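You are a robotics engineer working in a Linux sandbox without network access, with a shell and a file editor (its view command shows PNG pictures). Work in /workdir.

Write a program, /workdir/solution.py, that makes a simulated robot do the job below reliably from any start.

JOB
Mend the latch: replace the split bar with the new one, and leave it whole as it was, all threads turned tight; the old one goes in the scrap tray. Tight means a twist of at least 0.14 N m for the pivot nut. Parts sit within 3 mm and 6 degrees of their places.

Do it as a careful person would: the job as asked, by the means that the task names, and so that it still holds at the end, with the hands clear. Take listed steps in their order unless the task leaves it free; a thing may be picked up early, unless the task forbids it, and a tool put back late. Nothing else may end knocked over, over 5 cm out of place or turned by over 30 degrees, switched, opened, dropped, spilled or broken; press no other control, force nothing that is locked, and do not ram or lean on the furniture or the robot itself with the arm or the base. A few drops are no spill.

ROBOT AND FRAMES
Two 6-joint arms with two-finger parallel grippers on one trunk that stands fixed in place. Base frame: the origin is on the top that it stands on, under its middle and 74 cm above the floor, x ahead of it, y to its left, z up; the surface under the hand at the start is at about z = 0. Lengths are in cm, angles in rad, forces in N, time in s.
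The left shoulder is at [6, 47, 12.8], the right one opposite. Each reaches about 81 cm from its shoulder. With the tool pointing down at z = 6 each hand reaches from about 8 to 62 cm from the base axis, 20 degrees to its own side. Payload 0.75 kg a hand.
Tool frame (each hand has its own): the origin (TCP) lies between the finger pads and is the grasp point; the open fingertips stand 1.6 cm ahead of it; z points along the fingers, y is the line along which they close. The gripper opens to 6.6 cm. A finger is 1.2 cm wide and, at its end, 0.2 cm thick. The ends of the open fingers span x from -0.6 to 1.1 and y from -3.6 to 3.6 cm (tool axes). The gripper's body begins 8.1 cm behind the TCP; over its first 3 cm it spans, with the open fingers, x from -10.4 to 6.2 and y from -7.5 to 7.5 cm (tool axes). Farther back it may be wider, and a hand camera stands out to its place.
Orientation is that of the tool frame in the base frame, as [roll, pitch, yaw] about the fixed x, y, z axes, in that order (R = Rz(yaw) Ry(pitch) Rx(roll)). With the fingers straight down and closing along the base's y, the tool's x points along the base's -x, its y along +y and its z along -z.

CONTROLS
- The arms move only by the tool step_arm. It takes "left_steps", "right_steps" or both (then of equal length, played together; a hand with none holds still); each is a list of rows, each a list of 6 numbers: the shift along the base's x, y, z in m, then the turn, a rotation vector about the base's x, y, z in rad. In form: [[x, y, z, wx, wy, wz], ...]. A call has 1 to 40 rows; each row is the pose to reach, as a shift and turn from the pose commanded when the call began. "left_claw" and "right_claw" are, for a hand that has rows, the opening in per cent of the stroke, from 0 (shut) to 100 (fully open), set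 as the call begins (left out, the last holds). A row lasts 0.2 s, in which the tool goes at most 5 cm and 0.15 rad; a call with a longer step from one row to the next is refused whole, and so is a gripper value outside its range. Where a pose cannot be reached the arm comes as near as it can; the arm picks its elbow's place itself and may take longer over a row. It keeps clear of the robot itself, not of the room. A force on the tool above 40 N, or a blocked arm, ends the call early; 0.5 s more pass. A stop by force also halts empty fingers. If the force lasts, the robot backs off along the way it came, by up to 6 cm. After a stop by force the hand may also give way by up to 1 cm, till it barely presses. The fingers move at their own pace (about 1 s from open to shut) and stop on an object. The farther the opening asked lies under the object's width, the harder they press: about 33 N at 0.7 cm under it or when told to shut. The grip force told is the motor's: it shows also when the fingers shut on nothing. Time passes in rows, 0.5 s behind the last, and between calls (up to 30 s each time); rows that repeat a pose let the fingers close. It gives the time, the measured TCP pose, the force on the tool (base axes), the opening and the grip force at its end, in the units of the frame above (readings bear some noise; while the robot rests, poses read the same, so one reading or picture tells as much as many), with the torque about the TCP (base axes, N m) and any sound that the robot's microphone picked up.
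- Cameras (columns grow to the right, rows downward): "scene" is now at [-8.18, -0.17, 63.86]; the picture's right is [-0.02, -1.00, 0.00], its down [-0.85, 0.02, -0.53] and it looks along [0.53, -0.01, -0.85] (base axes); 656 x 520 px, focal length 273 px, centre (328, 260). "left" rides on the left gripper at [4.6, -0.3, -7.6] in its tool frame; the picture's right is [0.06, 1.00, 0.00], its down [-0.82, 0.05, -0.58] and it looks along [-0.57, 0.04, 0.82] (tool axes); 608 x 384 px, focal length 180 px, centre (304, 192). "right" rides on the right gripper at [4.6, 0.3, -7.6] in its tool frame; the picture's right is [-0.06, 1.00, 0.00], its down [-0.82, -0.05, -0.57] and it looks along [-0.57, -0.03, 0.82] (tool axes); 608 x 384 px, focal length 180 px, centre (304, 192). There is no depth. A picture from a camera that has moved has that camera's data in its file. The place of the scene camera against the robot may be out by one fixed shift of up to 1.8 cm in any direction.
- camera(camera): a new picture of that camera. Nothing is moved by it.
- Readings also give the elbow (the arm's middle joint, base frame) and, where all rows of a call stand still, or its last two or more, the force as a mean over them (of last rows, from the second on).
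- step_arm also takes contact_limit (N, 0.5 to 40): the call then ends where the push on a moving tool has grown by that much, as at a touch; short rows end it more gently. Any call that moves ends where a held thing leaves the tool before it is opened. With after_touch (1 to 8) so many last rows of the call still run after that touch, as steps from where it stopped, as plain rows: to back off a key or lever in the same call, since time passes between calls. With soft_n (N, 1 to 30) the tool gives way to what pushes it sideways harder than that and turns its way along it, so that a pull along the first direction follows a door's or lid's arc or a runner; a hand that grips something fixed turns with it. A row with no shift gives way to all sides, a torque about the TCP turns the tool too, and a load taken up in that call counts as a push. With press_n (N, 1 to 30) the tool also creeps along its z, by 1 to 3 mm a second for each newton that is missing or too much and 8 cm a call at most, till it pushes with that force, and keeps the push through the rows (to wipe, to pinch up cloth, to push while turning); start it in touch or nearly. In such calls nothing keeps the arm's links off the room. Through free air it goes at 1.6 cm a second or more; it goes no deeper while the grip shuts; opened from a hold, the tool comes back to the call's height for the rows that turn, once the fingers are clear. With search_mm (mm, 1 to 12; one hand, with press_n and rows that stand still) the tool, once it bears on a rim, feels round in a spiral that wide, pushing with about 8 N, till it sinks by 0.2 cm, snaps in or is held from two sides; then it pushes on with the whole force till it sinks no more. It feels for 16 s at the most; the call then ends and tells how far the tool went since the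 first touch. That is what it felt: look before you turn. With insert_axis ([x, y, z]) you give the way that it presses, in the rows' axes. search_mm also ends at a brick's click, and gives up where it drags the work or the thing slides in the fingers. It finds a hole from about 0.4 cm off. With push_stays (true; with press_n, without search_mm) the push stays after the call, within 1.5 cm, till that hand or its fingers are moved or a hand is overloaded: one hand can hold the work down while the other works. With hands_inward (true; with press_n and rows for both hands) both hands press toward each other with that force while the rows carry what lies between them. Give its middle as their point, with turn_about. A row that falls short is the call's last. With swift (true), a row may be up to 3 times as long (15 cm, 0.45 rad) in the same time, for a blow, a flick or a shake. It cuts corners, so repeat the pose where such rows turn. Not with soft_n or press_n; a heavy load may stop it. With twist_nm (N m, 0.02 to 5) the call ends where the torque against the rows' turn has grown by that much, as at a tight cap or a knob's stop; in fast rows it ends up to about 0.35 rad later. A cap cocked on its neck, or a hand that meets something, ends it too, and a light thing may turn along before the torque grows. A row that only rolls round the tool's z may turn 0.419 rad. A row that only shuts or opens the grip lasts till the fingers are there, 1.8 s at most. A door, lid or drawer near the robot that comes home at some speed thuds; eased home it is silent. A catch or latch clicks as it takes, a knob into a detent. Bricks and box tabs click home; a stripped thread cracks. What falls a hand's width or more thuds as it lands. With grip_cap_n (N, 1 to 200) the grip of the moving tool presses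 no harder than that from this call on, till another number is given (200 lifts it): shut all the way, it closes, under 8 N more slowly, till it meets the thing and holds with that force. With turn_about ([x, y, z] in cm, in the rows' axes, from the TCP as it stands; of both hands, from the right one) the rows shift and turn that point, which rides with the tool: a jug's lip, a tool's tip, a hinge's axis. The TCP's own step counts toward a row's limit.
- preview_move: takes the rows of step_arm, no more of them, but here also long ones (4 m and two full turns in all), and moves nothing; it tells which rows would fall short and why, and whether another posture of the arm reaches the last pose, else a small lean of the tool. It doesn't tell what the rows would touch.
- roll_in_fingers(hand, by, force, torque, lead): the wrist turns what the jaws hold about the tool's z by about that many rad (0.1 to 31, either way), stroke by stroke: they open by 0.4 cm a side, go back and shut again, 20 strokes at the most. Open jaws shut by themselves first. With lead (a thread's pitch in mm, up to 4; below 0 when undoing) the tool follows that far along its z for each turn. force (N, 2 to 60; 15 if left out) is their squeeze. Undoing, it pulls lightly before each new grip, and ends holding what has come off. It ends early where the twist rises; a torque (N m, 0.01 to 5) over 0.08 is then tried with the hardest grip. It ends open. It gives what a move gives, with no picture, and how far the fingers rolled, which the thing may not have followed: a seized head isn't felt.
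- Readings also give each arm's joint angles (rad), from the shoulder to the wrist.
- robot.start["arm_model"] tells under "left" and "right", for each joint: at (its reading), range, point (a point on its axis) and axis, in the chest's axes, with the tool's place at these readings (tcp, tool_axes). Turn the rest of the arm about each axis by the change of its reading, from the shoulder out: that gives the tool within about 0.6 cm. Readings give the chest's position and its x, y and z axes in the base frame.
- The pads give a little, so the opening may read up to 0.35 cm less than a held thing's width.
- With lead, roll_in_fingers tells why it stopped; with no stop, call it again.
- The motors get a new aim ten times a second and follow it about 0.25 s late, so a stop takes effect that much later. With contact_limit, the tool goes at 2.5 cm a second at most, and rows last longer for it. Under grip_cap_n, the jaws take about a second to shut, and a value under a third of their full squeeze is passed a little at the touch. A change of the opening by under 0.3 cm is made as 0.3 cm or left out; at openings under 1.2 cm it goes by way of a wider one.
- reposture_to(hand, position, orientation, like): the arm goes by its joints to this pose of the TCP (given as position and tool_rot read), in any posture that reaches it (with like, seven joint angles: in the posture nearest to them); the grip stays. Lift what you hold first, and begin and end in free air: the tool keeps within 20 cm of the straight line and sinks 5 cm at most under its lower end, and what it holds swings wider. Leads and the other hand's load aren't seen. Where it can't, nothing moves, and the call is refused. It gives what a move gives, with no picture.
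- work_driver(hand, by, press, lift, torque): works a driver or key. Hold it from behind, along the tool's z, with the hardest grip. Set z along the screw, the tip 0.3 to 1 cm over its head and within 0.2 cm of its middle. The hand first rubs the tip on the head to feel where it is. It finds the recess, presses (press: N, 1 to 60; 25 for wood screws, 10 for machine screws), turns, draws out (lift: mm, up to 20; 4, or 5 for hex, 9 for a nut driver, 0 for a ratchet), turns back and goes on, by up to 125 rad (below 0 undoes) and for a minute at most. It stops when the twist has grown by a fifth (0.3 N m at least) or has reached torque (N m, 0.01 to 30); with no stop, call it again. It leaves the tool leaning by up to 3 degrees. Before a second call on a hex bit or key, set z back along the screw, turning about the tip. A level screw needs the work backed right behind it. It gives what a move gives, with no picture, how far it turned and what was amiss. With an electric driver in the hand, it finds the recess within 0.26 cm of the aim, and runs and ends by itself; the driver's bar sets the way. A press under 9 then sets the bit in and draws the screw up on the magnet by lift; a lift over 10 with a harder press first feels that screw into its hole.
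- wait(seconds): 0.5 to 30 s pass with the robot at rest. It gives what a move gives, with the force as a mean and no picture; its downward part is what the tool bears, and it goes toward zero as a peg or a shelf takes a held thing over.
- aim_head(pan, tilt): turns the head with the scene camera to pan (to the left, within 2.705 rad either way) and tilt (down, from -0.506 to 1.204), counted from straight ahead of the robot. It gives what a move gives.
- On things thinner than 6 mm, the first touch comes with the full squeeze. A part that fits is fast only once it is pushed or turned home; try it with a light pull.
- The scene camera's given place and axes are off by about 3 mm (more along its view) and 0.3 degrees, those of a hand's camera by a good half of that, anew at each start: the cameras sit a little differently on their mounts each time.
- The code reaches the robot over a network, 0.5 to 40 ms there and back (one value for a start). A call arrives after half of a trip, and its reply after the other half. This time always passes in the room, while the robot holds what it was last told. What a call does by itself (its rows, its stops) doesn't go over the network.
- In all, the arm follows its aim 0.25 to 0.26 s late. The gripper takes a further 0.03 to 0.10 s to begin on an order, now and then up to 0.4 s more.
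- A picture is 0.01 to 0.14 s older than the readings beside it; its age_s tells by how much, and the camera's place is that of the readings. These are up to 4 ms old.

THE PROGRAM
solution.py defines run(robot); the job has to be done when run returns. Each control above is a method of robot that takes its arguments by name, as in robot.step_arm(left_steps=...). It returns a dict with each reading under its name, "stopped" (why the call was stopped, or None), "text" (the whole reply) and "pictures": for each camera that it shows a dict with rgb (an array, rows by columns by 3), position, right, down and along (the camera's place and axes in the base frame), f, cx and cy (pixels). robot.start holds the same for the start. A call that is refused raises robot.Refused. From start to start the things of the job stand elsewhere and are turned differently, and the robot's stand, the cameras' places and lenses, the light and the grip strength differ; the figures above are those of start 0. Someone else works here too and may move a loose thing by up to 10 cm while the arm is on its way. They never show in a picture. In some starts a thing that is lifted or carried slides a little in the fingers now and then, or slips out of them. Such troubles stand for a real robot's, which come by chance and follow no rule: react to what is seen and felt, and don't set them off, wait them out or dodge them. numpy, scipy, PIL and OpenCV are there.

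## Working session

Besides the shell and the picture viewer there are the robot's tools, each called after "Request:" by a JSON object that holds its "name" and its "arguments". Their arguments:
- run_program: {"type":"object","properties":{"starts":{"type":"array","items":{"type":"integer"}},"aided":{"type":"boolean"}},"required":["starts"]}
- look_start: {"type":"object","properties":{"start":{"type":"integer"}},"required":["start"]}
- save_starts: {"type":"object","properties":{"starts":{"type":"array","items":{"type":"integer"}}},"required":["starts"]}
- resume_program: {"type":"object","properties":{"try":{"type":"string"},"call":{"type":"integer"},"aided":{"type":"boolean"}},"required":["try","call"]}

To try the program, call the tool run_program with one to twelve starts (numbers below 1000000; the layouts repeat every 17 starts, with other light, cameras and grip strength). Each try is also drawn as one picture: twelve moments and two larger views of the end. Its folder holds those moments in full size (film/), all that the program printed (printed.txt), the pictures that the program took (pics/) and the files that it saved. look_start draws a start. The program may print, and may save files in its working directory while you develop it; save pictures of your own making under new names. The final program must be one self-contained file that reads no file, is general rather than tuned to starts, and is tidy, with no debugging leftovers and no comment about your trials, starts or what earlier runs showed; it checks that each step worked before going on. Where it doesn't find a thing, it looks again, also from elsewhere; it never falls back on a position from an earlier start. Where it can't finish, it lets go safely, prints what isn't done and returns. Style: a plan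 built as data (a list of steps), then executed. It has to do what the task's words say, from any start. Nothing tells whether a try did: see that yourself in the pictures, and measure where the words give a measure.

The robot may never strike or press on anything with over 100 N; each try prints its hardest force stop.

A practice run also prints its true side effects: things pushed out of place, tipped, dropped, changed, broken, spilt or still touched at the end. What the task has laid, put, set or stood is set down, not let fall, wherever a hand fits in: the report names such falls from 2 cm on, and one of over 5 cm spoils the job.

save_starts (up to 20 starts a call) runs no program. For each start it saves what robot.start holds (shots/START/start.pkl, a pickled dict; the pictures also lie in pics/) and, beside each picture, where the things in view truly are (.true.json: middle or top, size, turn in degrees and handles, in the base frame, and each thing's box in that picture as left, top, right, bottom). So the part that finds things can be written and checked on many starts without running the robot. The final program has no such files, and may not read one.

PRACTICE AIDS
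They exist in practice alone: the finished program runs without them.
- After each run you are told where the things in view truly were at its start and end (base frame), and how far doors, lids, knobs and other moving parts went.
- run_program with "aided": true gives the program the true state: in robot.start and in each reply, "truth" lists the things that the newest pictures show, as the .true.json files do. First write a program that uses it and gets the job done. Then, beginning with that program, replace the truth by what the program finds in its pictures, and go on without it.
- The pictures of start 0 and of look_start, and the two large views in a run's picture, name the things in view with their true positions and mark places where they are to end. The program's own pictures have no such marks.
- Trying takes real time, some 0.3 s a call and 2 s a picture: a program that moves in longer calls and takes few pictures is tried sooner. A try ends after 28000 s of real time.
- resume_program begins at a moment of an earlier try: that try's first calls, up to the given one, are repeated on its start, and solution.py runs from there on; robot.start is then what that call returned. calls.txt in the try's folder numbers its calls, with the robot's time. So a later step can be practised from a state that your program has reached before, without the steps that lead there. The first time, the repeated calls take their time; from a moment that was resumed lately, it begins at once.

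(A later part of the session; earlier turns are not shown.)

```bash
cd /workdir && cat src/d_arms.py src/e_bench.py
```

```text
# ---------------------------------------------------------------- arms

JOINTS = [0, 1, 3, 4, 5, 6]
PLAY = np.array([0.0045, 0.011, 0.007, 0.0015, 0.002, 0.0045])  # lag of each joint under friction
SAG = -0.021  # the tool's pitch lags its command by this much under gravity
STROKE = 6.6
WRIST_LENGTH = 20.0
FULL_REACH = 58.5
ROLL_LIMIT = 2.85
BEARING = 7.0  # N: an upright force over this is more than the joints' friction


class Mishap(Exception):
    """Something went otherwise than planned."""


def downward(x, y, z, yaw):
    """A tool pose with the fingers down; at yaw 0 the hand's camera is on the -x side."""
    return flat(x, y, z, yaw) @ pose(rotation=np.diag([-1.0, 1.0, -1.0]))


def difference(goal, start):
    return np.concatenate([goal[:3, 3] - start[:3, 3], rotvec(goal @ inverse(start))])


def displaced(frame, change):
    return pose(frame[:3, 3] + change[:3], rotation(change[3:]) @ frame[:3, :3])


class Hand:
    """One arm. Poses given to it are true ones: `error` leads from the read pose to the true."""

    def __init__(self, robot, name):
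        self.robot, self.name = robot, name
        self.side = 1 if name == "left" else -1
        self.model = robot.start["arm_model"][name]
        self.chest = pose(robot.start["chest position"], np.transpose(robot.start["chest axes"]))
        self.shoulder = apply(self.chest, self.model["point"][1])
        self.note(robot.start)
        self.mount = inverse(self.read) @ Picture(robot.start["pictures"][name]).camera
        self.mount_error = np.zeros(3)
        self.error = np.zeros(6)
        self.sighted = False
        self.slack = np.zeros(6)
        self.held = self.hold = None
        self.heard = ""

    def note(self, reply):
        self.read = pose(reply[self.name + "_position"],
                         Rotation.from_euler("xyz", reply[self.name + "_tool_rot"]).as_matrix())
        self.angles = np.array(reply[self.name + "_joint angles"])[JOINTS]
        self.width = reply[self.name + "_width"]
        self.force = np.array(reply[self.name + "_wrist_force"])
        self.torque = np.array(reply[self.name + "_ft_torque"])

    @property
    def tool(self):
        return displaced(self.read, self.error)

    @property
    def camera(self):
        return self.tool @ shifted(self.mount, self.mount_error)

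    @property
    def emptied(self):
        return self.held is not None and self.width < 1.2

    def picture(self):
        picture = Picture(self.robot.camera(camera=self.name)["pictures"][self.name])
        self.read = picture.camera @ inverse(self.mount)
        picture.camera = self.camera
        return picture

    def fingers(self):
        return [(model, self.tool @ pose((0, side * self.width / 2, 0)))
                for side, model in FINGERS.items()]

    def kinematics(self, angles):
        """The tool's pose and the Jacobian at these joint angles."""
        frame, axes, points = self.chest, [], []
        for joint, angle in zip(JOINTS, angles):
            axis, point = np.array(self.model["axis"][joint]), self.model["point"][joint]
            axes.append(frame[:3, :3] @ axis)
            points.append(apply(frame, point))
            frame = frame @ turned(np.eye(4), axis * (angle - self.model["at"][joint]), point)
        tool = frame @ pose(self.model["tcp"], np.transpose(self.model["tool_axes"]))
        return tool, np.hstack([np.cross(axes, tool[:3, 3] - points), axes]).T

    def bearing(self, point):
        return np.arctan2(*(point - self.shoulder)[1::-1])

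    def roll(self, tool):
        """How far the wrist is turned from its middle at this pose, seen from above."""
        return wrap(heading(tool) - np.pi - self.bearing(tool[:3, 3]))

    def strain(self, tool):
        """Zero for an easy pose, over one for a pose out of reach."""
        stretch = norm(apply(displaced(tool, -self.error), (0, 0, -WRIST_LENGTH)) - self.shoulder)
        return max(0, 1 + (stretch - FULL_REACH) / 8, 1 + (abs(self.roll(tool)) - ROLL_LIMIT) / 0.2)

    def path(self, start, goal, pivot=(0, 0, 0), stride=2.5, swing=0.12):
        """Poses that take a point of the tool straight to its goal, within the wrist's range."""
        spin = (self.roll(goal) - self.roll(start)
                + self.bearing(goal[:3, 3]) - self.bearing(start[:3, 3]))
        lean = rotvec(inverse(flat(0, 0, 0, spin)) @ goal @ inverse(start))
        origin = apply(start, pivot)
        shift = apply(goal, pivot) - origin
        angle = abs(spin) + norm(lean)
        count = int(max((norm(shift) + angle * norm(pivot)) / stride, angle / swing)) + 1
        return [shifted(turned(turned(start, lean * part, origin), UP * spin * part, origin),
                        shift * part) for part in np.arange(1, count + 1) / count]

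    @staticmethod
    def aim(tool, jacobian, slack):
        """The command under which the arm rests at this pose."""
        return displaced(tool, jacobian @ (slack * PLAY) + (0, 0, 0, *SAG * jacobian[3:, 4]))

    def command(self, rows, opening=None, **options):
        """Play rows of shifts and turns; tell why they were stopped, if so."""
        options[self.name + "_steps"] = (np.array(rows) / (100, 100, 100, 1, 1, 1)).tolist()
        if opening is not None:
            options[self.name + "_claw"] = float(np.clip(100 * opening / STROKE, 0, 100))
        reply, before = self.robot.step_arm(**options), self.angles
        self.note(reply)
        self.slack = np.where(np.abs(self.angles - before) > 0.3 * PLAY,
                              np.sign(self.angles - before), self.slack)
        self.heard += " ".join(line for line in reply["text"].splitlines() if "heard" in line)
        if self.emptied:
            raise Mishap(f"the {self.held} slipped out of the {self.name} hand")
        return reply["stopped"]

    def follow(self, path, opening=None, **options):
        """Go through these poses, leading each joint by its play; tell why it stopped, if so."""
        while path:
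            angles, slack = self.angles, self.slack
            model, jacobian = self.kinematics(angles)
            offset, aim = difference(self.read, model), self.aim(self.read, jacobian, slack)
            rows = []
            while path and len(rows) < 38 and not (rows and norm(rows[-1][3:]) > 2.8):
                goal, before = displaced(path.pop(0), -self.error), angles
                for _ in range(2):
                    change = np.linalg.solve(jacobian, difference(goal, displaced(model, offset)))
                    angles = angles + np.clip(change, -0.3, 0.3)
                    model, jacobian = self.kinematics(angles)
                slack = np.where(np.abs(angles - before) > 0.15 * PLAY, np.sign(angles - before), slack)
                rows.append(difference(self.aim(goal, jacobian, slack), aim))
            rows = self.eased(rows)
            stopped = self.command(rows + rows[-1:], opening, **options)
            self.slack = np.zeros(6) if stopped else np.clip(slack + (angles - self.angles) / PLAY, -1, 1)
            if stopped or norm(difference(goal, self.read)[:3]) > 4:
                return stopped or "it fell short"
        return None

    @staticmethod
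    def eased(rows):
        """The rows with any step that is too long for one row cut down to size."""
        result, last = [], np.eye(4)
        for row in rows:
            step = difference(displaced(np.eye(4), row), last)
            last = displaced(last, step / max(1, norm(step[:3]) / 4.8, norm(step[3:]) / 0.148))
            result.append(difference(last, np.eye(4)))
        return result

    def move(self, goal, opening=None, stride=2.5, **options):
        return self.follow(self.path(self.tool, goal, stride=stride), opening, **options)

    def settle(self, goal, tolerance):
        """Close in on a pose nearby, but without bearing down on anything."""
        for _ in range(5):
            if self.force[2] > BEARING:
                goal = raised(goal, self.tool[2, 3])
            miss = difference(goal, self.tool)
            if max(norm(miss[:3] * (1, 1, 0.6)), 8 * norm(miss[3:])) < tolerance:
                return
            if self.move(goal):
                raise Mishap(f"the {self.name} hand met something")

    def approach(self, goal):
        """Come down to a pose nearby, each time from the same side, so that friction repeats."""
        jacobian = self.kinematics(self.angles)[1]
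        descent = np.linalg.solve(jacobian, (0, 0, -1, 0, 0, 0))
        sense = np.where(descent > 0, 1, -1)
        run_up = jacobian @ (-sense * np.maximum(1.2 * np.abs(descent), 4 * PLAY))
        for _ in range(5):
            change = difference(goal, self.tool) + jacobian @ ((sense - self.slack) * PLAY)
            self.command(self.eased([change + run_up * part
                                     for part in (1, 1, 1, 0.7, 0.4, 0.2, 0.05, 0, 0)]))
            self.slack = sense
            miss = difference(goal, self.tool)
            if max(norm(miss[:3] * (1, 1, 0.6)), 15 * norm(miss[3:])) < 0.14:
                return

    def lower(self, goal, beyond, force):
        """Go down to a pose, and beyond it till something is touched; tell the height over the pose.

        A stop on the way may be no more than the joints' friction turning round, so it is tried again.
        """
        for _ in range(3):
            stopped = self.move(shifted(goal, -UP * beyond), stride=0.5, contact_limit=force)
            height = (self.tool - goal)[2, 3]
            if not stopped or height < 0.4:
                break
        return height

    def shove(self, direction, reach):
        """Push sideways and let off again with the wrist alone, which has the least friction."""
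        wrist = self.kinematics(self.angles)[1][:, 3:5]
        row = wrist @ np.linalg.solve(wrist[:2], direction) * reach
        self.command([row * part for part in (0.2, 0.4, 0.6, 0.8, 1, 1, 0.5, 0.1)])

    def press(self, force, draw):
        """Push down with this force and let off; the soft arm would push outward, so it draws in."""
        row = np.append(rotation(UP * self.bearing(self.tool[:3, 3]))[:, 0] * draw, (0, 0, 0))
        self.command(np.outer(np.linspace(0, -1, 20), row), press_n=force, insert_axis=[0, 0, -1])
        self.command(np.outer([0.3, 0.6, 0.8] + [1] * 5, row), press_n=1, insert_axis=[0, 0, -1])

    def jaws(self, opening, **options):
        self.command(np.zeros((1, 6)), opening, **options)

    def spin(self, angle, pace=0.4, **options):
        """Turn the last joint alone, anticlockwise from above; tell why it stopped, if so."""
        axis = -self.aim(self.read, self.kinematics(self.angles)[1], self.slack)[:3, 2]
        calls = int(abs(angle) / pace / 39) + 1
        count = int(abs(angle) / calls / pace) + 1
        rows = [[0, 0, 0, *(axis * angle / calls * (k + 1) / count)] for k in range(count)]
        for _ in range(calls):
            stopped = self.command(rows, **options)
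            if stopped:
                return stopped
        return None

# ---------------------------------------------------------------- the bench and what lies on it

BOARD_TOP = 2.2
BARS = ("old bar", "new bar")
SEATS = {"old bar": flat(0, 0, BOARD_TOP), "new bar": flat(0, 0, BOARD_TOP),
         "staple": flat(0.62, -16, BOARD_TOP), "nut": flat(0, 0, 3.68)}
WIDTHS = {"old bar": 2.8, "new bar": 2.8, "staple": 2.4, "nut": 3.2}
LEAST_OUTLINE = {"board": 60, "tray": 50, "old bar": 40, "new bar": 40, "staple": 18, "nut": 10}
TRAVEL_HEIGHT = 11.0
HEAD_AIMS = [(0.0, 1.0), (0.4, 1.15), (-0.4, 1.15), (0.0, 0.8)]
LOOKOUTS = [(30, 10), (30, -10), (18, 25), (18, -25), (36, 30), (36, -30)]


def middle(name):
    """The pose of the middle of a thing's underside, in its own frame."""
    corners = MODELS[name].corners
    return flat(*(corners.min(0) + corners.max(0))[:2] / 2)


def turnings(name, place):
    """The poses in which a thing looks the same as in this one."""
    count = {"nut": 12, "staple": 2, "tray": 2}.get(name, 1)
    return [place @ flat(0, 0, 0, 2 * np.pi * k / count) for k in range(count)]


def nearest_turning(name, place, reference):
    return min(turnings(name, place), key=lambda one: norm(difference(one, reference)[3:]))


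def levelled(name, place):
    """The pose without the lean that a thing can't have at rest: only a bar's end may lie higher."""
    spot = place @ middle(name)
    slope = np.arcsin(spot[2, 1]) if name in BARS else 0
    return flat(*spot[:3, 3], heading(spot)) @ pose(rotation=rotation((slope, 0, 0))) @ inverse(middle(name))


def footprint(name, place, height=0.6, spacing=1.5):
    """Points all over a thing, at this height above its underside."""
    xs, ys = (np.linspace(low, high, int((high - low) / spacing) + 2) for low, high in
              zip(MODELS[name].corners.min(0)[:2], MODELS[name].corners.max(0)[:2]))
    return apply(place, [(x, y, height) for x in xs for y in ys])


def distances(points, things):
    """About how far each point is from the things."""
    least = np.full(points.shape[:-1], np.inf)
    for model, place in things:
        local = apply(inverse(place), points)
        for solid in model.solids:
            least = np.minimum(least, (local @ solid.planes[:, :3].T + solid.planes[:, 3]).max(-1))
    return least


def clearance(points, things):
    return distances(points, things).min()


def dropped(name, spot, things):
    """The pose in which a part's middle comes to rest on the things, from a spot on the bench."""
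    points = footprint(name, inverse(middle(name)), 0, 0.6)
    levels = np.arange(0, 7, 0.1)[:, None]
    ground = (levels * (distances(apply(spot, points) + (levels[..., None] + 0.3) * UP, things) < 0.3)).max(0)
    slopes = np.linspace(-0.3, 0.3, 31) if name in BARS else [0]
    height, slope = min(((ground - slope * points[:, 1]).max(), slope) for slope in slopes)
    return spot @ pose(UP * height, rotation((slope, 0, 0)))


def spreads(shift, rise, lean, yaw):
    return (shift, shift, rise, lean * DEG, lean * DEG, yaw * DEG)


def likelier(first, second):
    """The first fit, unless the picture bears out the second much better."""
    return second if second.support > first.support + 0.15 else first


class Bench:
    """Where things are believed to be, and the looking that keeps the belief true."""

    def __init__(self, robot):
        self.robot = robot
        self.hands = [Hand(robot, "left"), Hand(robot, "right")]
        self.places = {}
        self.last_seen = {}
        self.fitted = {"old bar", "staple", "nut"}
        self.scene_error = np.eye(4)

    def holder(self, name):
        return next((hand for hand in self.hands if hand.held == name), None)

    def place(self, name):
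        hand = self.holder(name)
        return hand.tool @ hand.hold if hand else self.places[name]

    def on_board(self, name):
        """A part's pose in the board's frame."""
        return inverse(self.places["board"]) @ self.place(name)

    def unseated(self, name):
        """How far a part is from its seat: across, and upward."""
        miss = (self.on_board(name) - SEATS[name])[:3, 3]
        return norm(miss[:2]), miss[2]

    def things(self, *but):
        return [(MODELS[name], self.place(name)) for name in self.places if name not in but]

    def forget(self, name):
        self.last_seen[name] = self.places.pop(name)
        self.fitted.discard(name)

    def park(self, hand):
        goal = downward(24, 36 * hand.side, 25, 0)
        if norm(difference(goal, hand.tool)[:3]) > 4:
            above = raised(hand.tool, TRAVEL_HEIGHT + 2)
            if hand.follow(hand.path(hand.tool, above) + hand.path(above, goal, stride=4)):
                raise Mishap(f"the {hand.name} hand did not get back")

    def travel(self, hand, goal, opening=None):
        """Take the empty hand up, across and down to a pose, with the other one out of the way."""
        for other in self.hands:
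            if other is not hand:
                self.park(other)
        corners = [hand.tool, raised(hand.tool, TRAVEL_HEIGHT), raised(goal, TRAVEL_HEIGHT), goal]
        path = [frame for a, b in zip(corners, corners[1:]) for frame in hand.path(a, b, stride=3.5)]
        if hand.follow(path, opening):
            raise Mishap(f"the {hand.name} hand did not get through")

    # Checking what is expected in a hand's picture.

    def sight_board(self, hand, picture):
        """Learn from the board where the hand truly is; tell whether the board was seen."""
        board = self.places["board"]
        with_hand = hand.fingers() + ([(MODELS[hand.held], self.place(hand.held))] if hand.held else [])
        searches = [(spreads(0.35, 0.3, 1.2, 1.2), 50)] if hand.sighted else []
        found = Fit(None)
        for spread, least_outline in searches + [(spreads(1.0, 0.8, 3, 3), 100)]:
            if found.support < 0.85:
                trial = fit(picture, MODELS["board"], board, pose(hand.tool[:3, 3]), spread,
                            with_hand, self.things("board", hand.held))
                found = likelier(found, trial) if trial.extent > least_outline else found
        if found.support < (0.55 if found.extent > 90 else 0.65):
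            return False
        hand.error = difference(board @ inverse(found.pose) @ hand.tool, hand.read)
        hand.sighted = True
        picture.camera = hand.camera
        return True

    def sight_held(self, hand, picture):
        """Learn how the held part lies in the fingers; tell whether it was seen."""
        name = hand.held
        droop = 4 if name in BARS else 1
        found = Fit(None)
        for spread in ((0.25, 0.15, 0.15, 0.8 * DEG, droop * DEG, 1 * DEG),
                       (0.9, 0.2, 0.6, 1.5 * DEG, (4 + droop) * DEG, 1.5 * DEG)):
            if found.support < 0.85:
                found = likelier(found, fit(picture, MODELS[name], self.place(name), hand.tool,
                                            spread, hand.fingers() + self.things(name)))
        if found.support < 0.5:
            return False
        hand.hold = inverse(hand.tool) @ found.pose
        return True

    def sight_part(self, hand, name, doubt=1.0):
        """Take a picture and learn where a loose thing lies; tell how far it was from the belief."""
        picture = hand.picture()
        rise, lean = (0.12, 0.5) if self.sight_board(hand, picture) else (0.5, 1.5)
        guess = levelled(name, self.places[name])
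        pivot, others = guess @ middle(name), hand.fingers() + self.things(name)
        found = fit(picture, MODELS[name], guess, pivot,
                    spreads(0.7 * doubt, rise, lean, 3.5 * doubt), others)
        if found.support < 0.85:
            found = likelier(found, fit(picture, MODELS[name], guess, pivot,
                                        spreads(1.2, 0.8, 4, 6), others))
        if found.support < (0.6 if name in self.fitted else 0.8):
            found = likelier(found, self.best_match(picture, name, hand))
        if found.support < 0.6:
            self.forget(name)
            raise Mishap(f"the {name} is not where it was")
        self.places[name] = nearest_turning(name, found.pose, guess)
        return np.linalg.norm(apply(self.places[name] - guess, MODELS[name].corners), axis=1).max()

    # Searching.

    def restings(self, picture, name, x, y, yaw):
        """Where a thing's middle may be that seems to lie here on the bench: on it, or on something."""
        eye = picture.camera[:3, 3]
        yield flat(x, y, 0, yaw)
        for level in (1.2, 2.6, 4.2) if name in SEATS else ():
            spot = flat(*(eye + ((x, y, 1) - eye) * (1 - level / (eye[2] - 1)))[:2], 0, yaw)
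            rest = dropped(name, spot, self.things(name))
            if -0.9 < rest[2, 3] - level < 0.9:
                yield rest

    def best_match(self, picture, name, hand=None):
        """The likeliest pose of a thing anywhere in a picture."""
        model, resting = MODELS[name], inverse(middle(name))
        others = self.things(name) + (hand.fingers() if hand else [])
        riders = [(MODELS[part], SEATS[part]) for part in sorted(self.fitted) if name == "board"]
        spread = spreads(1, 0.5, 2, 4) if hand else spreads(1, 1 if riders else 0.2, 0.4, 2)
        best = Fit(None)
        for x, y, yaw in candidates(picture, model, resting, others, riders, 3):
            for turn in (0,) if name in ("nut", "staple", "tray") else (0, np.pi):
                for pivot in self.restings(picture, name, x, y, yaw + turn):
                    found = fit(picture, model, pivot @ resting, pivot, spread, others,
                                [(part, pivot @ resting @ seat) for part, seat in riders])
                    if found.extent > LEAST_OUTLINE[name] * (1 if hand else 0.4) and found.support > best.support:
                        best = found
            if best.support > 0.85:
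                break
        return best

    def overview(self, aim):
        """A picture from the head, with the empty hands out of the way."""
        for hand in self.hands:
            if not any(one.held for one in self.hands):
                self.park(hand)
        self.robot.aim_head(pan=aim[0], tilt=aim[1])
        picture = Picture(self.robot.camera(camera="scene")["pictures"]["scene"])
        picture.camera = self.scene_error @ picture.camera
        return picture

    def close_view(self, spot):
        """The nearer hand and its picture of the bench round a spot."""
        hand = self.hands[0 if spot[1] > 0 else 1]
        toward = np.array([*spot, 0]) - hand.shoulder * (1, 1, 0)
        stand = hand.shoulder + toward * np.clip(norm(toward) + 5, 22, 50) / norm(toward)
        self.travel(hand, downward(*stand[:2], 20, hand.bearing(stand)), STROKE)
        picture = hand.picture()
        self.sight_board(hand, picture)
        return hand, picture

    def views(self, name):
        """Pictures from one place after another, each with the hand that took it."""
        busy = [hand for hand in self.hands if hand.held]
        if name in self.last_seen:
            spot = (self.last_seen[name] @ middle(name))[:2, 3]
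            yield (busy[0], busy[0].picture()) if busy else self.close_view(spot)
        for aim in HEAD_AIMS[:3]:
            yield None, self.overview(aim)
        for spot in [] if busy else LOOKOUTS:
            yield self.close_view(spot)

    def locate(self, name):
        """Search for a thing, unless its place is known."""
        if name in self.places:
            return
        for hand, picture in self.views(name):
            found = self.best_match(picture, name, hand)
            if found.support > 0.72:
                self.places[name] = nearest_turning(name, found.pose, self.last_seen.get(name, found.pose))
                if name in SEATS and self.unseated(name)[0] < 0.5 and self.unseated(name)[1] < 2.2:
                    self.fitted.add(name)
                return
        raise Mishap(f"the {name} is nowhere to be seen")

    def survey(self):
        """Find the latch board, which gives the frame for all else, then the tray and the new bar."""
        for aim in HEAD_AIMS:
            if "board" not in self.places:
                found = self.best_match(self.overview(aim), "board")
                if found.support > 0.7:
                    board = flat(*found.pose[:2, 3], 0, heading(found.pose))
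                    self.scene_error = pose(-UP * found.pose[2, 3])
                    self.places = {"board": board,
                                   **{name: board @ SEATS[name] for name in sorted(self.fitted)}}
        if "board" not in self.places:
            raise Mishap("the latch is nowhere to be seen")
        self.locate("tray")
        self.locate("new bar")
```

```bash
cd /workdir && cat src/f_routes.py src/g_skills.py
```

```text
# ---------------------------------------------------------------- grips and routes

CARRY_HEIGHT = {"old bar": 7.0, "new bar": 7.0, "staple": 5.6, "nut": 5.4}
OPENINGS = {"old bar": 4.3, "new bar": 4.3, "staple": 3.9, "nut": 5.4}
NUT_GRIP = 2.7  # so high the fingertips stay clear of the nut's flange
HOLE_GRIP = 0.5  # held farther from its hole, a bar tilts and jams on the stud


def bar_grip(along, yaw=-np.pi / 2):
    """A grip this far from the hole; at the default yaw the camera looks along the bar at the hole."""
    return downward(0, -along, 1.85, yaw)


def grips(name, purpose):
    """Tool poses in a part's frame by which to "mount" or just "move" it, best first."""
    if name == "nut":
        return [downward(0, 0, NUT_GRIP, turn * np.pi / 4) for turn in range(8)]
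    if name == "staple":
        return [downward(0, 0, 3.3, yaw) for yaw in (0, np.pi)]
    if purpose == "move":
        return [bar_grip(along, yaw) for along in (13, 16, 8, 19, 5, 22)
                for yaw in (-np.pi / 2, np.pi / 2)]
    return [bar_grip(HOLE_GRIP)]


class Router:
    """Chooses hands, grips and ways by which the parts can be moved."""

    def __init__(self, bench):
        self.bench = bench
        self.failed_grips = []

    def crowding(self, points):
        """How far points reach toward the robot itself, or past the latch where tall things stand."""
        local = apply(inverse(self.bench.places["board"]), points)
        depths = [np.minimum(local[:, 0] - 10, local[:, 1] + 34), local[:, 1] - 16,
                  7 - np.hypot(*points[:, :2].T)]
        depths += [16 - np.hypot(*(points - hand.shoulder)[:, :2].T) for hand in self.bench.hands]
        return max(0, np.max(depths))

    def effort(self, hand, name, place, grip):
        """How awkward it is to hold a part so at this place; infinite where it can't be done."""
        tool = place @ grip
        strain = hand.strain(raised(place, CARRY_HEIGHT[name]) @ grip)
        if strain > 1:
            return np.inf
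        outside = [(x * (0.7 + 0.25 * rise), y * (OPENINGS[name] / 2 + 0.3 + 0.4 * rise), 1.6 - rise)
                   for x in (-1, 0, 1) for y in (-1, 1) for rise in (0.9, 1.7, 2.5)]
        room = clearance(apply(tool, outside), self.bench.things(name))
        trunk = np.hypot(*apply(tool, [(-10.4, 0, 0), (0, 0, 0), (6.2, 0, 0)])[:, :2].T).min()
        return (strain ** 2 + 0.03 * abs(hand.roll(tool))
                + 10 * max(0, 0.6 - room) + 0.3 * max(0, 11 - trunk) + max(0, 12 - norm(tool[:2, 3])))

    def takings(self, name, source, purpose):
        """The cost, hand and grip of each way to take a part that lies here."""
        return [(self.effort(hand, name, source, grip) + 0.1 * rank * (name != "nut")
                 + 0.4 * self.failed_grips.count((hand, grip.tobytes())), hand, grip)
                for hand in self.bench.hands for rank, grip in enumerate(grips(name, purpose))]

    def best_leg(self, name, source, takings, targets):
        """The cost, hand, grip and target of the easiest way to move a part in one go."""
        best = (np.inf, None, None, None)
        for taking, hand, grip in takings:
            for target in targets if taking < best[0] else ():
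                cost = (taking + self.effort(hand, name, target, grip)
                        + 0.15 * abs(hand.roll(target @ grip) - hand.roll(source @ grip))
                        + 0.01 * norm((target @ grip - source @ grip)[:3, 3]))
                if cost < best[0]:
                    best = (cost, hand, grip, target)
        return best

    def free_spots(self, name):
        """Poses on the bench in front of the latch where a part can be laid, each with a cost."""
        others = self.bench.things(name)
        for x, y, turn in np.ndindex(5, 11, 18):
            place = flat(14 + 3 * x, 4 * y - 20, 0, turn * np.pi / 9) @ inverse(middle(name))
            points = footprint(name, place)
            room = clearance(points, others) if self.crowding(points - (2, 0, 0)) == 0 else 0
            if room > 1.2:
                yield place, 1.5 + max(0, 3 - room)

    def next_leg(self, name, targets, purpose, stopovers=0):
        """Hand, grip and target for a part's next move; the target is a stopover if one is needed.

        Each stopover that was made already counts against a further one.
        """
        source, hand = self.bench.place(name), self.bench.holder(name)
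        if hand:
            grip = inverse(hand.hold)
            any_way = [(0, hand, grip)]
            miss = difference(grip, bar_grip(HOLE_GRIP))
            suits = purpose != "mount" or name not in BARS or (norm(miss[:2]) < 1.5 and norm(miss[3:]) < 0.2)
            direct = any_way if suits else []
        else:
            any_way = self.takings(name, source, "mount" if name in self.bench.fitted else "move")
            direct = self.takings(name, source, purpose) if purpose == "mount" else any_way
        best = self.best_leg(name, source, direct, targets)
        for spot, extra in self.free_spots(name) if best[0] > 3 else ():
            extra += 4 * stopovers
            cost, *leg = self.best_leg(name, source, any_way, [spot])
            if cost + extra < best[0]:
                if targets:
                    cost += self.best_leg(name, spot, self.takings(name, spot, purpose), targets)[0]
                best = (cost + extra, *leg) if cost + extra < best[0] else best
        if best[0] == np.inf:
            raise Mishap(f"no hand can move the {name} from where it is")
        return best[1:]

    def route(self, hand, goal):
        """Tool poses that carry the held part level to a pose, turning it where there is room."""
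        centre = hand.hold @ middle(hand.held)
        underside, others = footprint(hand.held, hand.hold, 0), self.bench.things(hand.held)
        start, end = hand.tool, goal @ inverse(hand.hold)
        first, last = (start @ centre)[:3, 3], (end @ centre)[:3, 3]

        def through(corners):
            return [tool for a, b in zip(corners, corners[1:]) for tool in hand.path(a, b, centre[:3, 3], 2)]

        def room(path):
            return clearance(np.vstack([apply(tool, underside) for tool in path]), others)

        def cost(path):
            return (sum(self.crowding(apply(tool, underside)) ** 2 + 100 * max(0, hand.strain(tool) - 1)
                        for tool in path) + 0.02 * len(path) + max(0, 1.5 - room(path)))

        ways = [[start, end]]
        for x, part in np.ndindex(4, 5):
            via = first + (last - first) * part / 4
            via[0] = 20 + 4.5 * x
            ways.append([start, shifted(start, via - first), shifted(end, via - last), end])
        way = min(ways, key=lambda corners: cost(through(corners)))
        for _ in range(10):
            if room(through(way)) < 0.5:
                way = [shifted(corner, UP * 0.5) for corner in way]
        return through([start] + way)

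# ---------------------------------------------------------------- handling

SWING = 5.7 * DEG  # here the bar is out from under the keeper, and still short of the staple's pin
SWEEP = 2.75  # the wrist turns the nut from this far on one side to as far on the other
STROKE_RISE = 0.11  # how far the nut travels in one such sweep
NUT_FREE = 4.4  # the height of the nut's underside where the thread ends


class Handler(Bench):
    """Taking, carrying, laying and fitting parts."""

    def __init__(self, robot):
        super().__init__(robot)
        self.router = Router(self)

    def look(self, hand):
        """At the latch: learn where the hand and what it holds truly are."""
        picture = hand.picture()
        if not self.sight_board(hand, picture):
            raise Mishap("the latch board is not in sight")
        if hand.held and not self.sight_held(hand, picture):
            raise Mishap(f"the {hand.held} is not in sight")

    def nut_grip(self, hand, roll, height):
        """The tool's pose on the nut at this height on the stud, with the wrist at this turn."""
        stud = self.places["board"][:3, 3]
        return downward(*stud[:2], height + NUT_GRIP, hand.bearing(stud) + roll)

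    def true_up(self, hand):
        """Look at the board with the wrist at three turns; the error that turns along is the camera's."""
        axes, errors = [], []
        self.travel(hand, self.nut_grip(hand, 0, 9), OPENINGS["nut"])
        for roll in (-2.1, 2.1, 0):
            hand.spin(roll - hand.roll(hand.tool))
            self.look(hand)
            axes.append(hand.tool[:3, :3])
            errors.append(hand.error[:3].copy())
        hand.error[:3] = np.mean(errors, axis=0)
        hand.mount_error = np.einsum("nij,ni->j", axes, errors - hand.error[:3]) / len(axes)

    def make_sure(self, hand, name, doubt):
        """See that a part is still about where the hand is heading."""
        if name in self.fitted:
            self.look(hand)
        elif self.sight_part(hand, name, doubt) > 1 + 2.5 * doubt:
            raise Mishap(f"the {name} has moved")

    def take(self, hand, name, grip):
        """Look at a part on the way down to it, and shut the fingers on it.

        A bar droops in a shallow grip, so the fingers go down till they touch what it lies on.
        """
        self.router.failed_grips.append((hand, grip.tobytes()))
        if name == "nut" and not hand.mount_error.any():
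            self.true_up(hand)
        self.travel(hand, shifted(self.places[name] @ grip, UP * 6), OPENINGS[name])
        self.make_sure(hand, name, 1.0)
        hand.settle(shifted(self.places[name] @ grip, UP * 3.5), 0.25)
        self.make_sure(hand, name, 0.4)
        height = hand.lower(self.places[name] @ grip, 0.9 if name in BARS else 0, 12)
        if height > 0.8:
            raise Mishap(f"the fingers met something on their way to the {name}")
        if name in BARS:
            self.places[name] = shifted(self.places[name], UP * height)
        self.grasp(hand, name, grip)
        self.router.failed_grips.clear()

    def grasp(self, hand, name, grip):
        """Shut the fingers, which centres the part between them and squares it to the pads."""
        if name == "nut":
            hand.approach(self.places[name] @ grip)
        hand.jaws(0)
        if abs(hand.width / WIDTHS[name] - 1) > 0.18:
            hand.jaws(OPENINGS[name])
            raise Mishap(f"the fingers did not get hold of the {name}")
        miss = difference(inverse(hand.tool) @ self.places[name] @ grip, np.eye(4))
        hand.held, hand.hold = name, displaced(np.eye(4), miss * (1, 0, 1, 0, 1, 0)) @ inverse(grip)

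    def release(self, hand, rise=0.0):
        name = hand.held
        self.places[name], hand.held = self.place(name), None
        hand.jaws(OPENINGS[name])
        if rise and hand.move(shifted(hand.tool, UP * rise)):
            raise Mishap(f"the fingers did not come clear of the {name}")

    def bring(self, hand, place, tolerance):
        """Close in on a pose for the held part."""
        hand.settle(place @ inverse(hand.hold), tolerance)

    def lift(self, hand):
        """Raise the held part straight up to its carrying height, and hold it level."""
        name, start = hand.held, hand.tool
        rise = CARRY_HEIGHT[name] - self.place(name)[2, 3]
        if rise > 0.5 and (hand.move(shifted(start, UP * rise), stride=0.6, contact_limit=20)
                           or hand.force[2] < -1.5 * BEARING):
            hand.move(start, stride=0.6)
            self.release(hand)
            raise Mishap(f"the {name} is caught")
        self.fitted.discard(name)
        for _ in range(3):
            picture = hand.picture()
            self.sight_board(hand, picture)
            if not self.sight_held(hand, picture):
                raise Mishap(f"the {name} is not in sight")
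            place = self.place(name)
            if apply(place, MODELS[name].corners)[:, 2].min() > CARRY_HEIGHT[name] - 1.3:
                return
            level = flat(*place[:2, 3], CARRY_HEIGHT[name], heading(place))
            hand.move(level @ inverse(hand.hold), contact_limit=20)
        raise Mishap(f"the {name} does not come free")

    def carry(self, hand, target):
        """Take the held part to above a pose."""
        if hand.follow(self.router.route(hand, raised(target, CARRY_HEIGHT[hand.held]))):
            raise Mishap(f"the {hand.held} did not get through")

    def lay(self, hand, target):
        """Set the held part down, let go, and see how it lies."""
        name = hand.held
        picture = hand.picture()
        self.sight_board(hand, picture)
        self.sight_held(hand, picture)
        self.bring(hand, shifted(target, UP * 3), 0.3)
        if hand.lower(target @ inverse(hand.hold), 0.9, 8) > 0.8:
            raise Mishap(f"something is in the way of the {name}")
        spot = self.place(name) @ middle(name)
        self.release(hand, 5)
        self.places[name] = flat(*spot[:2, 3], target[2, 3], heading(spot)) @ inverse(middle(name))
        self.sight_part(hand, name, 0.6)

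    def fetch(self, name, targets, purpose):
        """Bring a part to above one of the targets, by a stopover if need be; give hand and target."""
        self.locate(name)
        for stopovers in range(3):
            hand = self.holder(name)
            if not hand:
                hand, grip, _ = self.router.next_leg(name, targets, purpose, stopovers)
                self.take(hand, name, grip)
            if name in self.fitted and name == "nut":
                self.unscrew(hand)
            elif name in self.fitted and name in BARS:
                self.swing(hand, SWING)
            self.lift(hand)
            target = self.router.next_leg(name, targets, purpose, stopovers)[2]
            self.carry(hand, target)
            if any(target is one for one in targets):
                return hand, target
            self.lay(hand, target)
        raise Mishap(f"the {name} could not be brought to its place")

    def swing(self, hand, angle):
        """Turn the held bar about the stud."""
        for _ in range(5):
            self.look(hand)
            miss = angle - heading(self.on_board(hand.held))
            if abs(miss) < 0.5 * DEG:
                return
            if self.nudge(hand, miss):
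                break
        raise Mishap(f"the {hand.held} does not swing")

    def nudge(self, hand, angle):
        goal = turned(hand.tool, UP * angle, self.places["board"][:3, 3])
        return hand.follow(hand.path(hand.tool, goal, swing=0.02))

    def insert(self, hand, seat, rim, slack):
        """Work the held part down its stud or pins, whose tops stand `rim` above its seat."""
        self.look(hand)
        self.bring(hand, shifted(seat, UP * (rim + 1.2)), 0.5)
        self.look(hand)
        hand.approach(shifted(seat, UP * (rim + 0.45)) @ inverse(hand.hold))
        aim, shoves, way = hand.tool[2, 3], 0, np.zeros(2)
        while shoves < 7 and aim > (seat @ inverse(hand.hold))[2, 3] - 1.5:
            if hand.tool[2, 3] - aim < 0.27:
                hand.command([[0, 0, -0.125, 0, 0, 0], [0, 0, -0.25, 0, 0, 0]])
                aim -= 0.25
                continue
            self.look(hand)
            place = self.place(hand.held)
            miss = difference(seat, place)
            if miss[2] > -slack and norm(miss[:2]) < 0.3:
                return
            jammed = hand.held in BARS and miss[2] > -1 and norm(miss[3:5]) > 1.5 * DEG
            if jammed and shoves % 2:
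                hand.move(turned(hand.tool, miss[3:], place[:3, 3]))
            else:
                way = miss[:2] - 0.12 * way
                way /= norm(way)
                hand.shove(way, 0.7 + 0.12 * shoves)
            shoves += 1
        raise Mishap(f"the {hand.held} does not go on")

    def comes_off(self, hand):
        """Try the held part with a light pull."""
        height = hand.tool[2, 3]
        for _ in range(3):
            hand.command(np.zeros((5, 6)), press_n=4, insert_axis=[0, 0, 1])
            if hand.tool[2, 3] - height > 0.7:
                return True
            if hand.force[2] < -9:
                break
        return False

    def regrip(self, hand, roll, height):
        """Let go of the nut, turn the wrist back and take hold again."""
        self.release(hand, 0.8)
        hand.spin(roll - hand.roll(hand.tool))
        grip = grips("nut", "move")[0]
        self.places["nut"] = self.nut_grip(hand, roll, height) @ inverse(grip)
        self.grasp(hand, "nut", grip)

    def unscrew(self, hand):
        """Turn the held nut back, sweep by sweep, till it lifts off."""
        height = self.place("nut")[2, 3]
        for _ in range(14):
            angle = SWEEP - hand.roll(hand.tool)
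            hand.spin(angle)
            height = min(height + STROKE_RISE * angle / (2 * SWEEP), NUT_FREE)
            if height > NUT_FREE - 0.25 and self.comes_off(hand):
                return
            self.regrip(hand, -SWEEP, height)
        raise Mishap("the nut does not come off")

    # After a mishap.

    def put_down(self, hand):
        """Get a part out of the fingers: on a free spot if it can be carried there, else where it is."""
        name = hand.held
        try:
            if name not in self.fitted:
                self.lift(hand)
                spot = self.router.next_leg(name, [], "move")[2]
                self.carry(hand, spot)
                self.lay(hand, spot)
        except Mishap:
            if hand.held and not hand.emptied:
                hand.move(shifted(hand.tool, -UP * hand.tool[2, 3]), stride=0.5, contact_limit=10)
        if hand.held:
            self.release(hand)
            if name not in self.fitted:
                self.forget(name)

    def recover(self, let_go):
        """Note what has slipped away, lay down what is held if so asked, and raise the empty hands."""
        for hand in self.hands:
            if hand.emptied:
                name = hand.held
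                self.release(hand)
                self.forget(name)
            if hand.held and let_go:
                self.put_down(hand)
            if not hand.held and hand.tool[2, 3] < TRAVEL_HEIGHT - 1:
                hand.move(raised(hand.tool, TRAVEL_HEIGHT))
```

```bash
cd /workdir && cat src/h_plan.py; cat dev/build.py dev/full.py; cat dev/s.sh dev/l.py
```

```text
# ---------------------------------------------------------------- the job

ASIDE = {"nut": flat(-4.4, 2.4, BOARD_TOP), "staple": flat(-5.4, -13, BOARD_TOP, np.pi / 2)}
TRAY_FLOOR = 0.4
TRAY_HALF = np.array([4.9, 14.9])
AJAR = 2.3 * DEG  # here the bar lies midway between the staple's legs
TIGHT = 0.14  # N m
WRIST_FRICTION = 0.12  # N m


class Mender(Handler):
    """The steps of the job. Each checks its result, and can be begun again after a mishap."""

    def put_aside(self, name):
        hand, target = self.fetch(name, turnings(name, self.places["board"] @ ASIDE[name]), "move")
        self.lay(hand, target)

    def in_tray(self):
        place = inverse(self.places["tray"]) @ self.place("old bar")
        points = footprint("old bar", place, 0)
        return np.all(np.abs(points[:, :2]) < TRAY_HALF + 0.5) and points[:, 2].max() < 2

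    def scrap(self):
        self.locate("tray")
        self.locate("old bar")
        if self.holder("old bar") or not self.in_tray():
            bed = flat(0, 0, TRAY_FLOOR)
            targets = [place @ inverse(middle("old bar"))
                       for place in turnings("tray", self.places["tray"] @ bed)]
            hand, target = self.fetch("old bar", targets, "move")
            target = inverse(self.places["tray"]) @ target
            if self.sight_part(hand, "tray") > 4:
                raise Mishap("the tray has moved")
            self.lay(hand, self.places["tray"] @ target)
        if not self.in_tray():
            raise Mishap("the old bar does not lie in the tray")

    def check_seated(self, hand, name, play):
        """Look at a part that was let go on the latch, and make sure that it is in its place."""
        self.sight_part(hand, name, 0.3)
        across, upward = self.unseated(name)
        if across > 0.5:
            self.fitted.discard(name)
        if across > 0.35 or upward > play:
            raise Mishap(f"the {name} does not sit in its place")

    def fit_bar(self):
        seat = self.places["board"] @ SEATS["new bar"] @ flat(0, 0, 0, SWING)
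        hand, _ = self.fetch("new bar", [seat], "mount")
        self.insert(hand, seat, rim=2.5, slack=0.2)
        self.fitted.add("new bar")
        hand.command([[0, 0, 0.5, 0, 0, 0]])
        self.swing(hand, AJAR)
        self.release(hand, 5)
        self.check_seated(hand, "new bar", 0.4)

    def bar_off(self, angle):
        return abs(heading(self.on_board("new bar")) - angle)

    def turn_bar(self, angle, beyond=0.0):
        """Swing the new bar on its stud to an angle, and lean on it a little beyond if so asked."""
        hand = self.holder("new bar")
        if not hand:
            takings = [(self.router.effort(one, "new bar", self.places["new bar"], grip), one, grip)
                       for one in self.hands for grip in (bar_grip(5.5), bar_grip(7))]
            _, hand, grip = min(takings, key=lambda taking: taking[0])
            self.take(hand, "new bar", grip)
        self.swing(hand, angle)
        if beyond:
            self.nudge(hand, beyond)
        self.release(hand, 5)
        self.check_seated(hand, "new bar", 0.4)

    def fit_staple(self):
        self.locate("new bar")
        if self.holder("new bar") or self.bar_off(AJAR) > 1.6 * DEG:
            if self.holder("staple"):
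                self.put_aside("staple")
            self.turn_bar(AJAR)
        hand, seat = self.fetch("staple", [self.places["board"] @ SEATS["staple"]], "mount")
        self.sight_part(hand, "new bar", 0.3)
        if self.bar_off(AJAR) > 2 * DEG:
            raise Mishap("the new bar lies in the way of the staple")
        hand.heard = ""
        self.insert(hand, seat, rim=1.25, slack=0.8)
        self.fitted.add("staple")
        self.release(hand, 3)
        self.places["staple"] = seat
        self.check_seated(hand, "staple", 0.9)
        self.snap_home(hand, seat)
        self.check_seated(hand, "staple", 0.4)

    def snap_home(self, hand, seat):
        """Press on the staple with the shut fingertips till it is heard to snap on."""
        grip = min(grips("staple", "mount"), key=lambda one: abs(hand.roll(seat @ one) - hand.roll(hand.tool)))
        hand.jaws(0)
        for force, draw in ((25, 1.5), (28, 2.2), (28, 0.7)):
            hand.settle(shifted(seat @ grip, UP * 1.9), 0.3)
            hand.press(force, draw)
            hand.move(shifted(seat @ grip, UP * 4))
            if hand.heard.rfind("snap") > hand.heard.rfind("pop"):
                hand.jaws(OPENINGS["staple"])
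                return
        raise Mishap("the staple does not snap home")

    def close_latch(self):
        self.locate("new bar")
        self.turn_bar(0, -1 * DEG)
        if self.bar_off(0) > 0.8 * DEG:
            raise Mishap("the latch is not closed")

    def start_nut(self):
        tip = flat(*self.places["board"][:2, 3], NUT_FREE)
        hand, _ = self.fetch("nut", turnings("nut", tip), "mount")
        hand.move(self.nut_grip(hand, SWEEP, NUT_FREE + 1.4))
        self.insert(hand, tip @ flat(0, 0, 0, heading(self.place("nut"))), rim=0.3, slack=0.15)
        self.fitted.add("nut")
        hand.spin(-SWEEP - hand.roll(hand.tool), 0.2)
        if self.comes_off(hand):
            self.fitted.discard("nut")
            raise Mishap("the nut does not catch its thread")

    def wind_home(self, hand):
        """Turn the nut on in small steps; tell whether it has come up tight."""
        twists = []
        while len(twists) < 16 and hand.roll(hand.tool) > -ROLL_LIMIT + 0.04:
            hand.spin(-0.04)
            twists.append(hand.torque[2] - WRIST_FRICTION)
            if twists[-1] > 2.5 * TIGHT:
                return True
        return len(twists) == 16 and np.median(twists[-6:]) > 1.2 * TIGHT

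    def tighten_nut(self):
        self.locate("nut")
        if "nut" not in self.fitted:
            self.start_nut()
        hand = self.holder("nut")
        if not hand:
            hand, grip, _ = self.router.next_leg("nut", turnings("nut", self.places["nut"]), "mount")
            self.take(hand, "nut", grip)
        home = SEATS["nut"][2, 3]
        height = np.clip(self.place("nut")[2, 3], home, NUT_FREE - STROKE_RISE)
        for _ in range(12):
            self.regrip(hand, SWEEP, height)
            stopped = hand.spin(-SWEEP - hand.roll(hand.tool), 0.145, twist_nm=0.08)
            height = max(home, height - STROKE_RISE)
            if stopped and self.wind_home(hand):
                break
        else:
            self.start_nut()
            raise Mishap("the nut did not come up tight, and was started anew")
        self.release(hand, 5)
        self.places["nut"] = self.places["board"] @ SEATS["nut"]
        self.sight_part(hand, "nut", 0.3)
        if self.unseated("nut")[1] > 0.3:
            self.start_nut()
            raise Mishap("the nut was cocked, and was started anew")

    def inspect(self):
        """Look at the latch and into the tray once more, and take the hands away."""
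        for name in ("new bar", "staple", "nut", "tray", "old bar"):
            self.locate(name)
        hand, _ = self.close_view((self.places["board"] @ middle("board"))[:2, 3])
        for name in ("staple", "nut", "new bar"):
            self.check_seated(hand, name, 0.4)
        if self.bar_off(0) > 1.0 * DEG:
            self.close_latch()
            self.tighten_nut()
            raise Mishap("the latch had come open, and was closed again")
        for hand in self.hands:
            self.park(hand)


PLAN = [
    ("find the latch, the tray and the new bar", Mender.survey, ()),
    ("unscrew the pivot nut and lay it aside", Mender.put_aside, ("nut",)),
    ("pull the staple off and lay it aside", Mender.put_aside, ("staple",)),
    ("lay the split bar in the scrap tray", Mender.scrap, ()),
    ("set the new bar on the stud", Mender.fit_bar, ()),
    ("press the staple back on", Mender.fit_staple, ()),
    ("close the latch", Mender.close_latch, ()),
    ("start the pivot nut on its thread", Mender.start_nut, ()),
    ("turn the pivot nut tight", Mender.tighten_nut, ()),
    ("look the work over and take the hands clear", Mender.inspect, ()),
]
ATTEMPTS = 8


def succeeds(mender, action, *arguments):
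    try:
        action(mender, *arguments)
        return True
    except (Mishap, mender.robot.Refused) as mishap:
        print("Mishap:", mishap)
        return False


def carry_out(mender, action, arguments):
    """Try a step till it works; every third time, begin again with empty hands."""
    for attempt in range(1, ATTEMPTS + 1):
        if succeeds(mender, action, *arguments):
            return True
        succeeds(mender, Mender.recover, attempt % 3 == 0)
    return False


def run(robot):
    mender = Mender(robot)
    for number, (title, action, arguments) in enumerate(PLAN):
        if not carry_out(mender, action, arguments):
            succeeds(mender, Mender.recover, True)
            for hand in mender.hands:
                succeeds(mender, Mender.park, hand)
            print("Not done:", "; ".join(step[0] for step in PLAN[number:]))
            return
        print("Done:", title)
"""build.py [script] [state.pkl]: concatenate src + harness + script into solution.py; 'final' leaves the harness out"""
import sys, glob, re, base64, pickle, zlib
src = '\n'.join(open(f).read() for f in sorted(glob.glob('/workdir/src/*.py')))
if sys.argv[1] == 'final':
    src = ''.join(l for l in src.splitlines(True) if 'result.debug' not in l)
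else:
    state = 'None'
    if len(sys.argv) > 2:
        st = pickle.load(open(sys.argv[2], 'rb'))
        for p in st['start']['pictures'].values(): p['rgb'] = p['rgb'][:8, :8].copy()
        state = "__import__('base64').b64decode(%r)" % base64.b64encode(pickle.dumps(st))
    src += open('/workdir/dev/harness.py').read() + '\nSTATE = ' + state + '\n' + open(sys.argv[1]).read()
open('/workdir/solution.py', 'w').write(src)
def run(robot):
    run_plan(robot, STATE)
#!/bin/bash
# summary of runs
for d in "$@"; do for r in runs/$d*; do echo -n "== ${r#runs/} "; f=$r/log.txt; [ -f $f ] || f=$r/printed.txt; grep -hE "^Mishap|^!!|@@@|heard|Traceback|Error|^Not done|stopped in row.*(blocked|above|40)" $f | sed -E 's/^(#[0-9]+) .*heard: ([^]]*)\]/\1 \2/; s/^@@@ step ([0-9]+) .* OK calls ([0-9]+) real ([0-9]+) s/[\1 #\2]/;s/^@@@ step ([0-9]+) .* FAILED calls ([0-9]+) real ([0-9]+) s/[\1 FAILED #\2]/; s/Mishap: the/M:/' | cut -c1-140 | tr '\n' ' '; echo; done; done
#!/usr/bin/env python3
"""l.py RUN FROM TO [things,comma] [width]: the log between two call numbers, compactly"""
import sys, re, glob, os
run, a, b = sys.argv[1], int(sys.argv[2]), int(sys.argv[3])
only = sys.argv[4].split(',') if len(sys.argv) > 4 else None
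width = int(sys.argv[5]) if len(sys.argv) > 5 else 190
d = sorted(glob.glob('/workdir/runs/' + run) or glob.glob('/workdir/runs/' + run + '*'))[0]
f = d + '/log.txt' if os.path.exists(d + '/log.txt') else d + '/printed.txt'
n = 0
for l in open(f):
    m = re.match(r'#(\d+) ', l)
    if m: n = int(m.group(1))
    if not a <= n <= b or l.startswith('==='): continue
    l = re.sub(r'\s+', ' ', l.strip()).replace('[ ', '[').replace(' ]', ']').replace(', ', ',')
    l = re.sub(r'; the commanded pose.*| change .*|\((left|right) hand\)| \[\]$', '', l)
    l = re.sub(r'(\d\.\d\d)\d{4,}', r'\1', l); l = re.sub(r"'(left|right)_claw'", 'claw', l); l = l.replace('-0. ', '0 ').replace('0. ', '0 ')
    if ' camera ' in l and only:
        l = re.sub(r' (new bar|staple|nut|split bar|tray)\[[^]]*\] y\S+ t\S+', lambda m: m.group(0) if m.group(1) in only else '', l)
    if l.startswith('fit'):
        if only and 'board' not in only and ' board ' in l:
            if float(re.search(r'sup (\S+)', l).group(1)) > 0.78: continue
        l = '   ' + l
    elif not os.environ.get('T'): l = re.sub(r' T \[[^]]*\]', '', l)
    print(l[:width])
```

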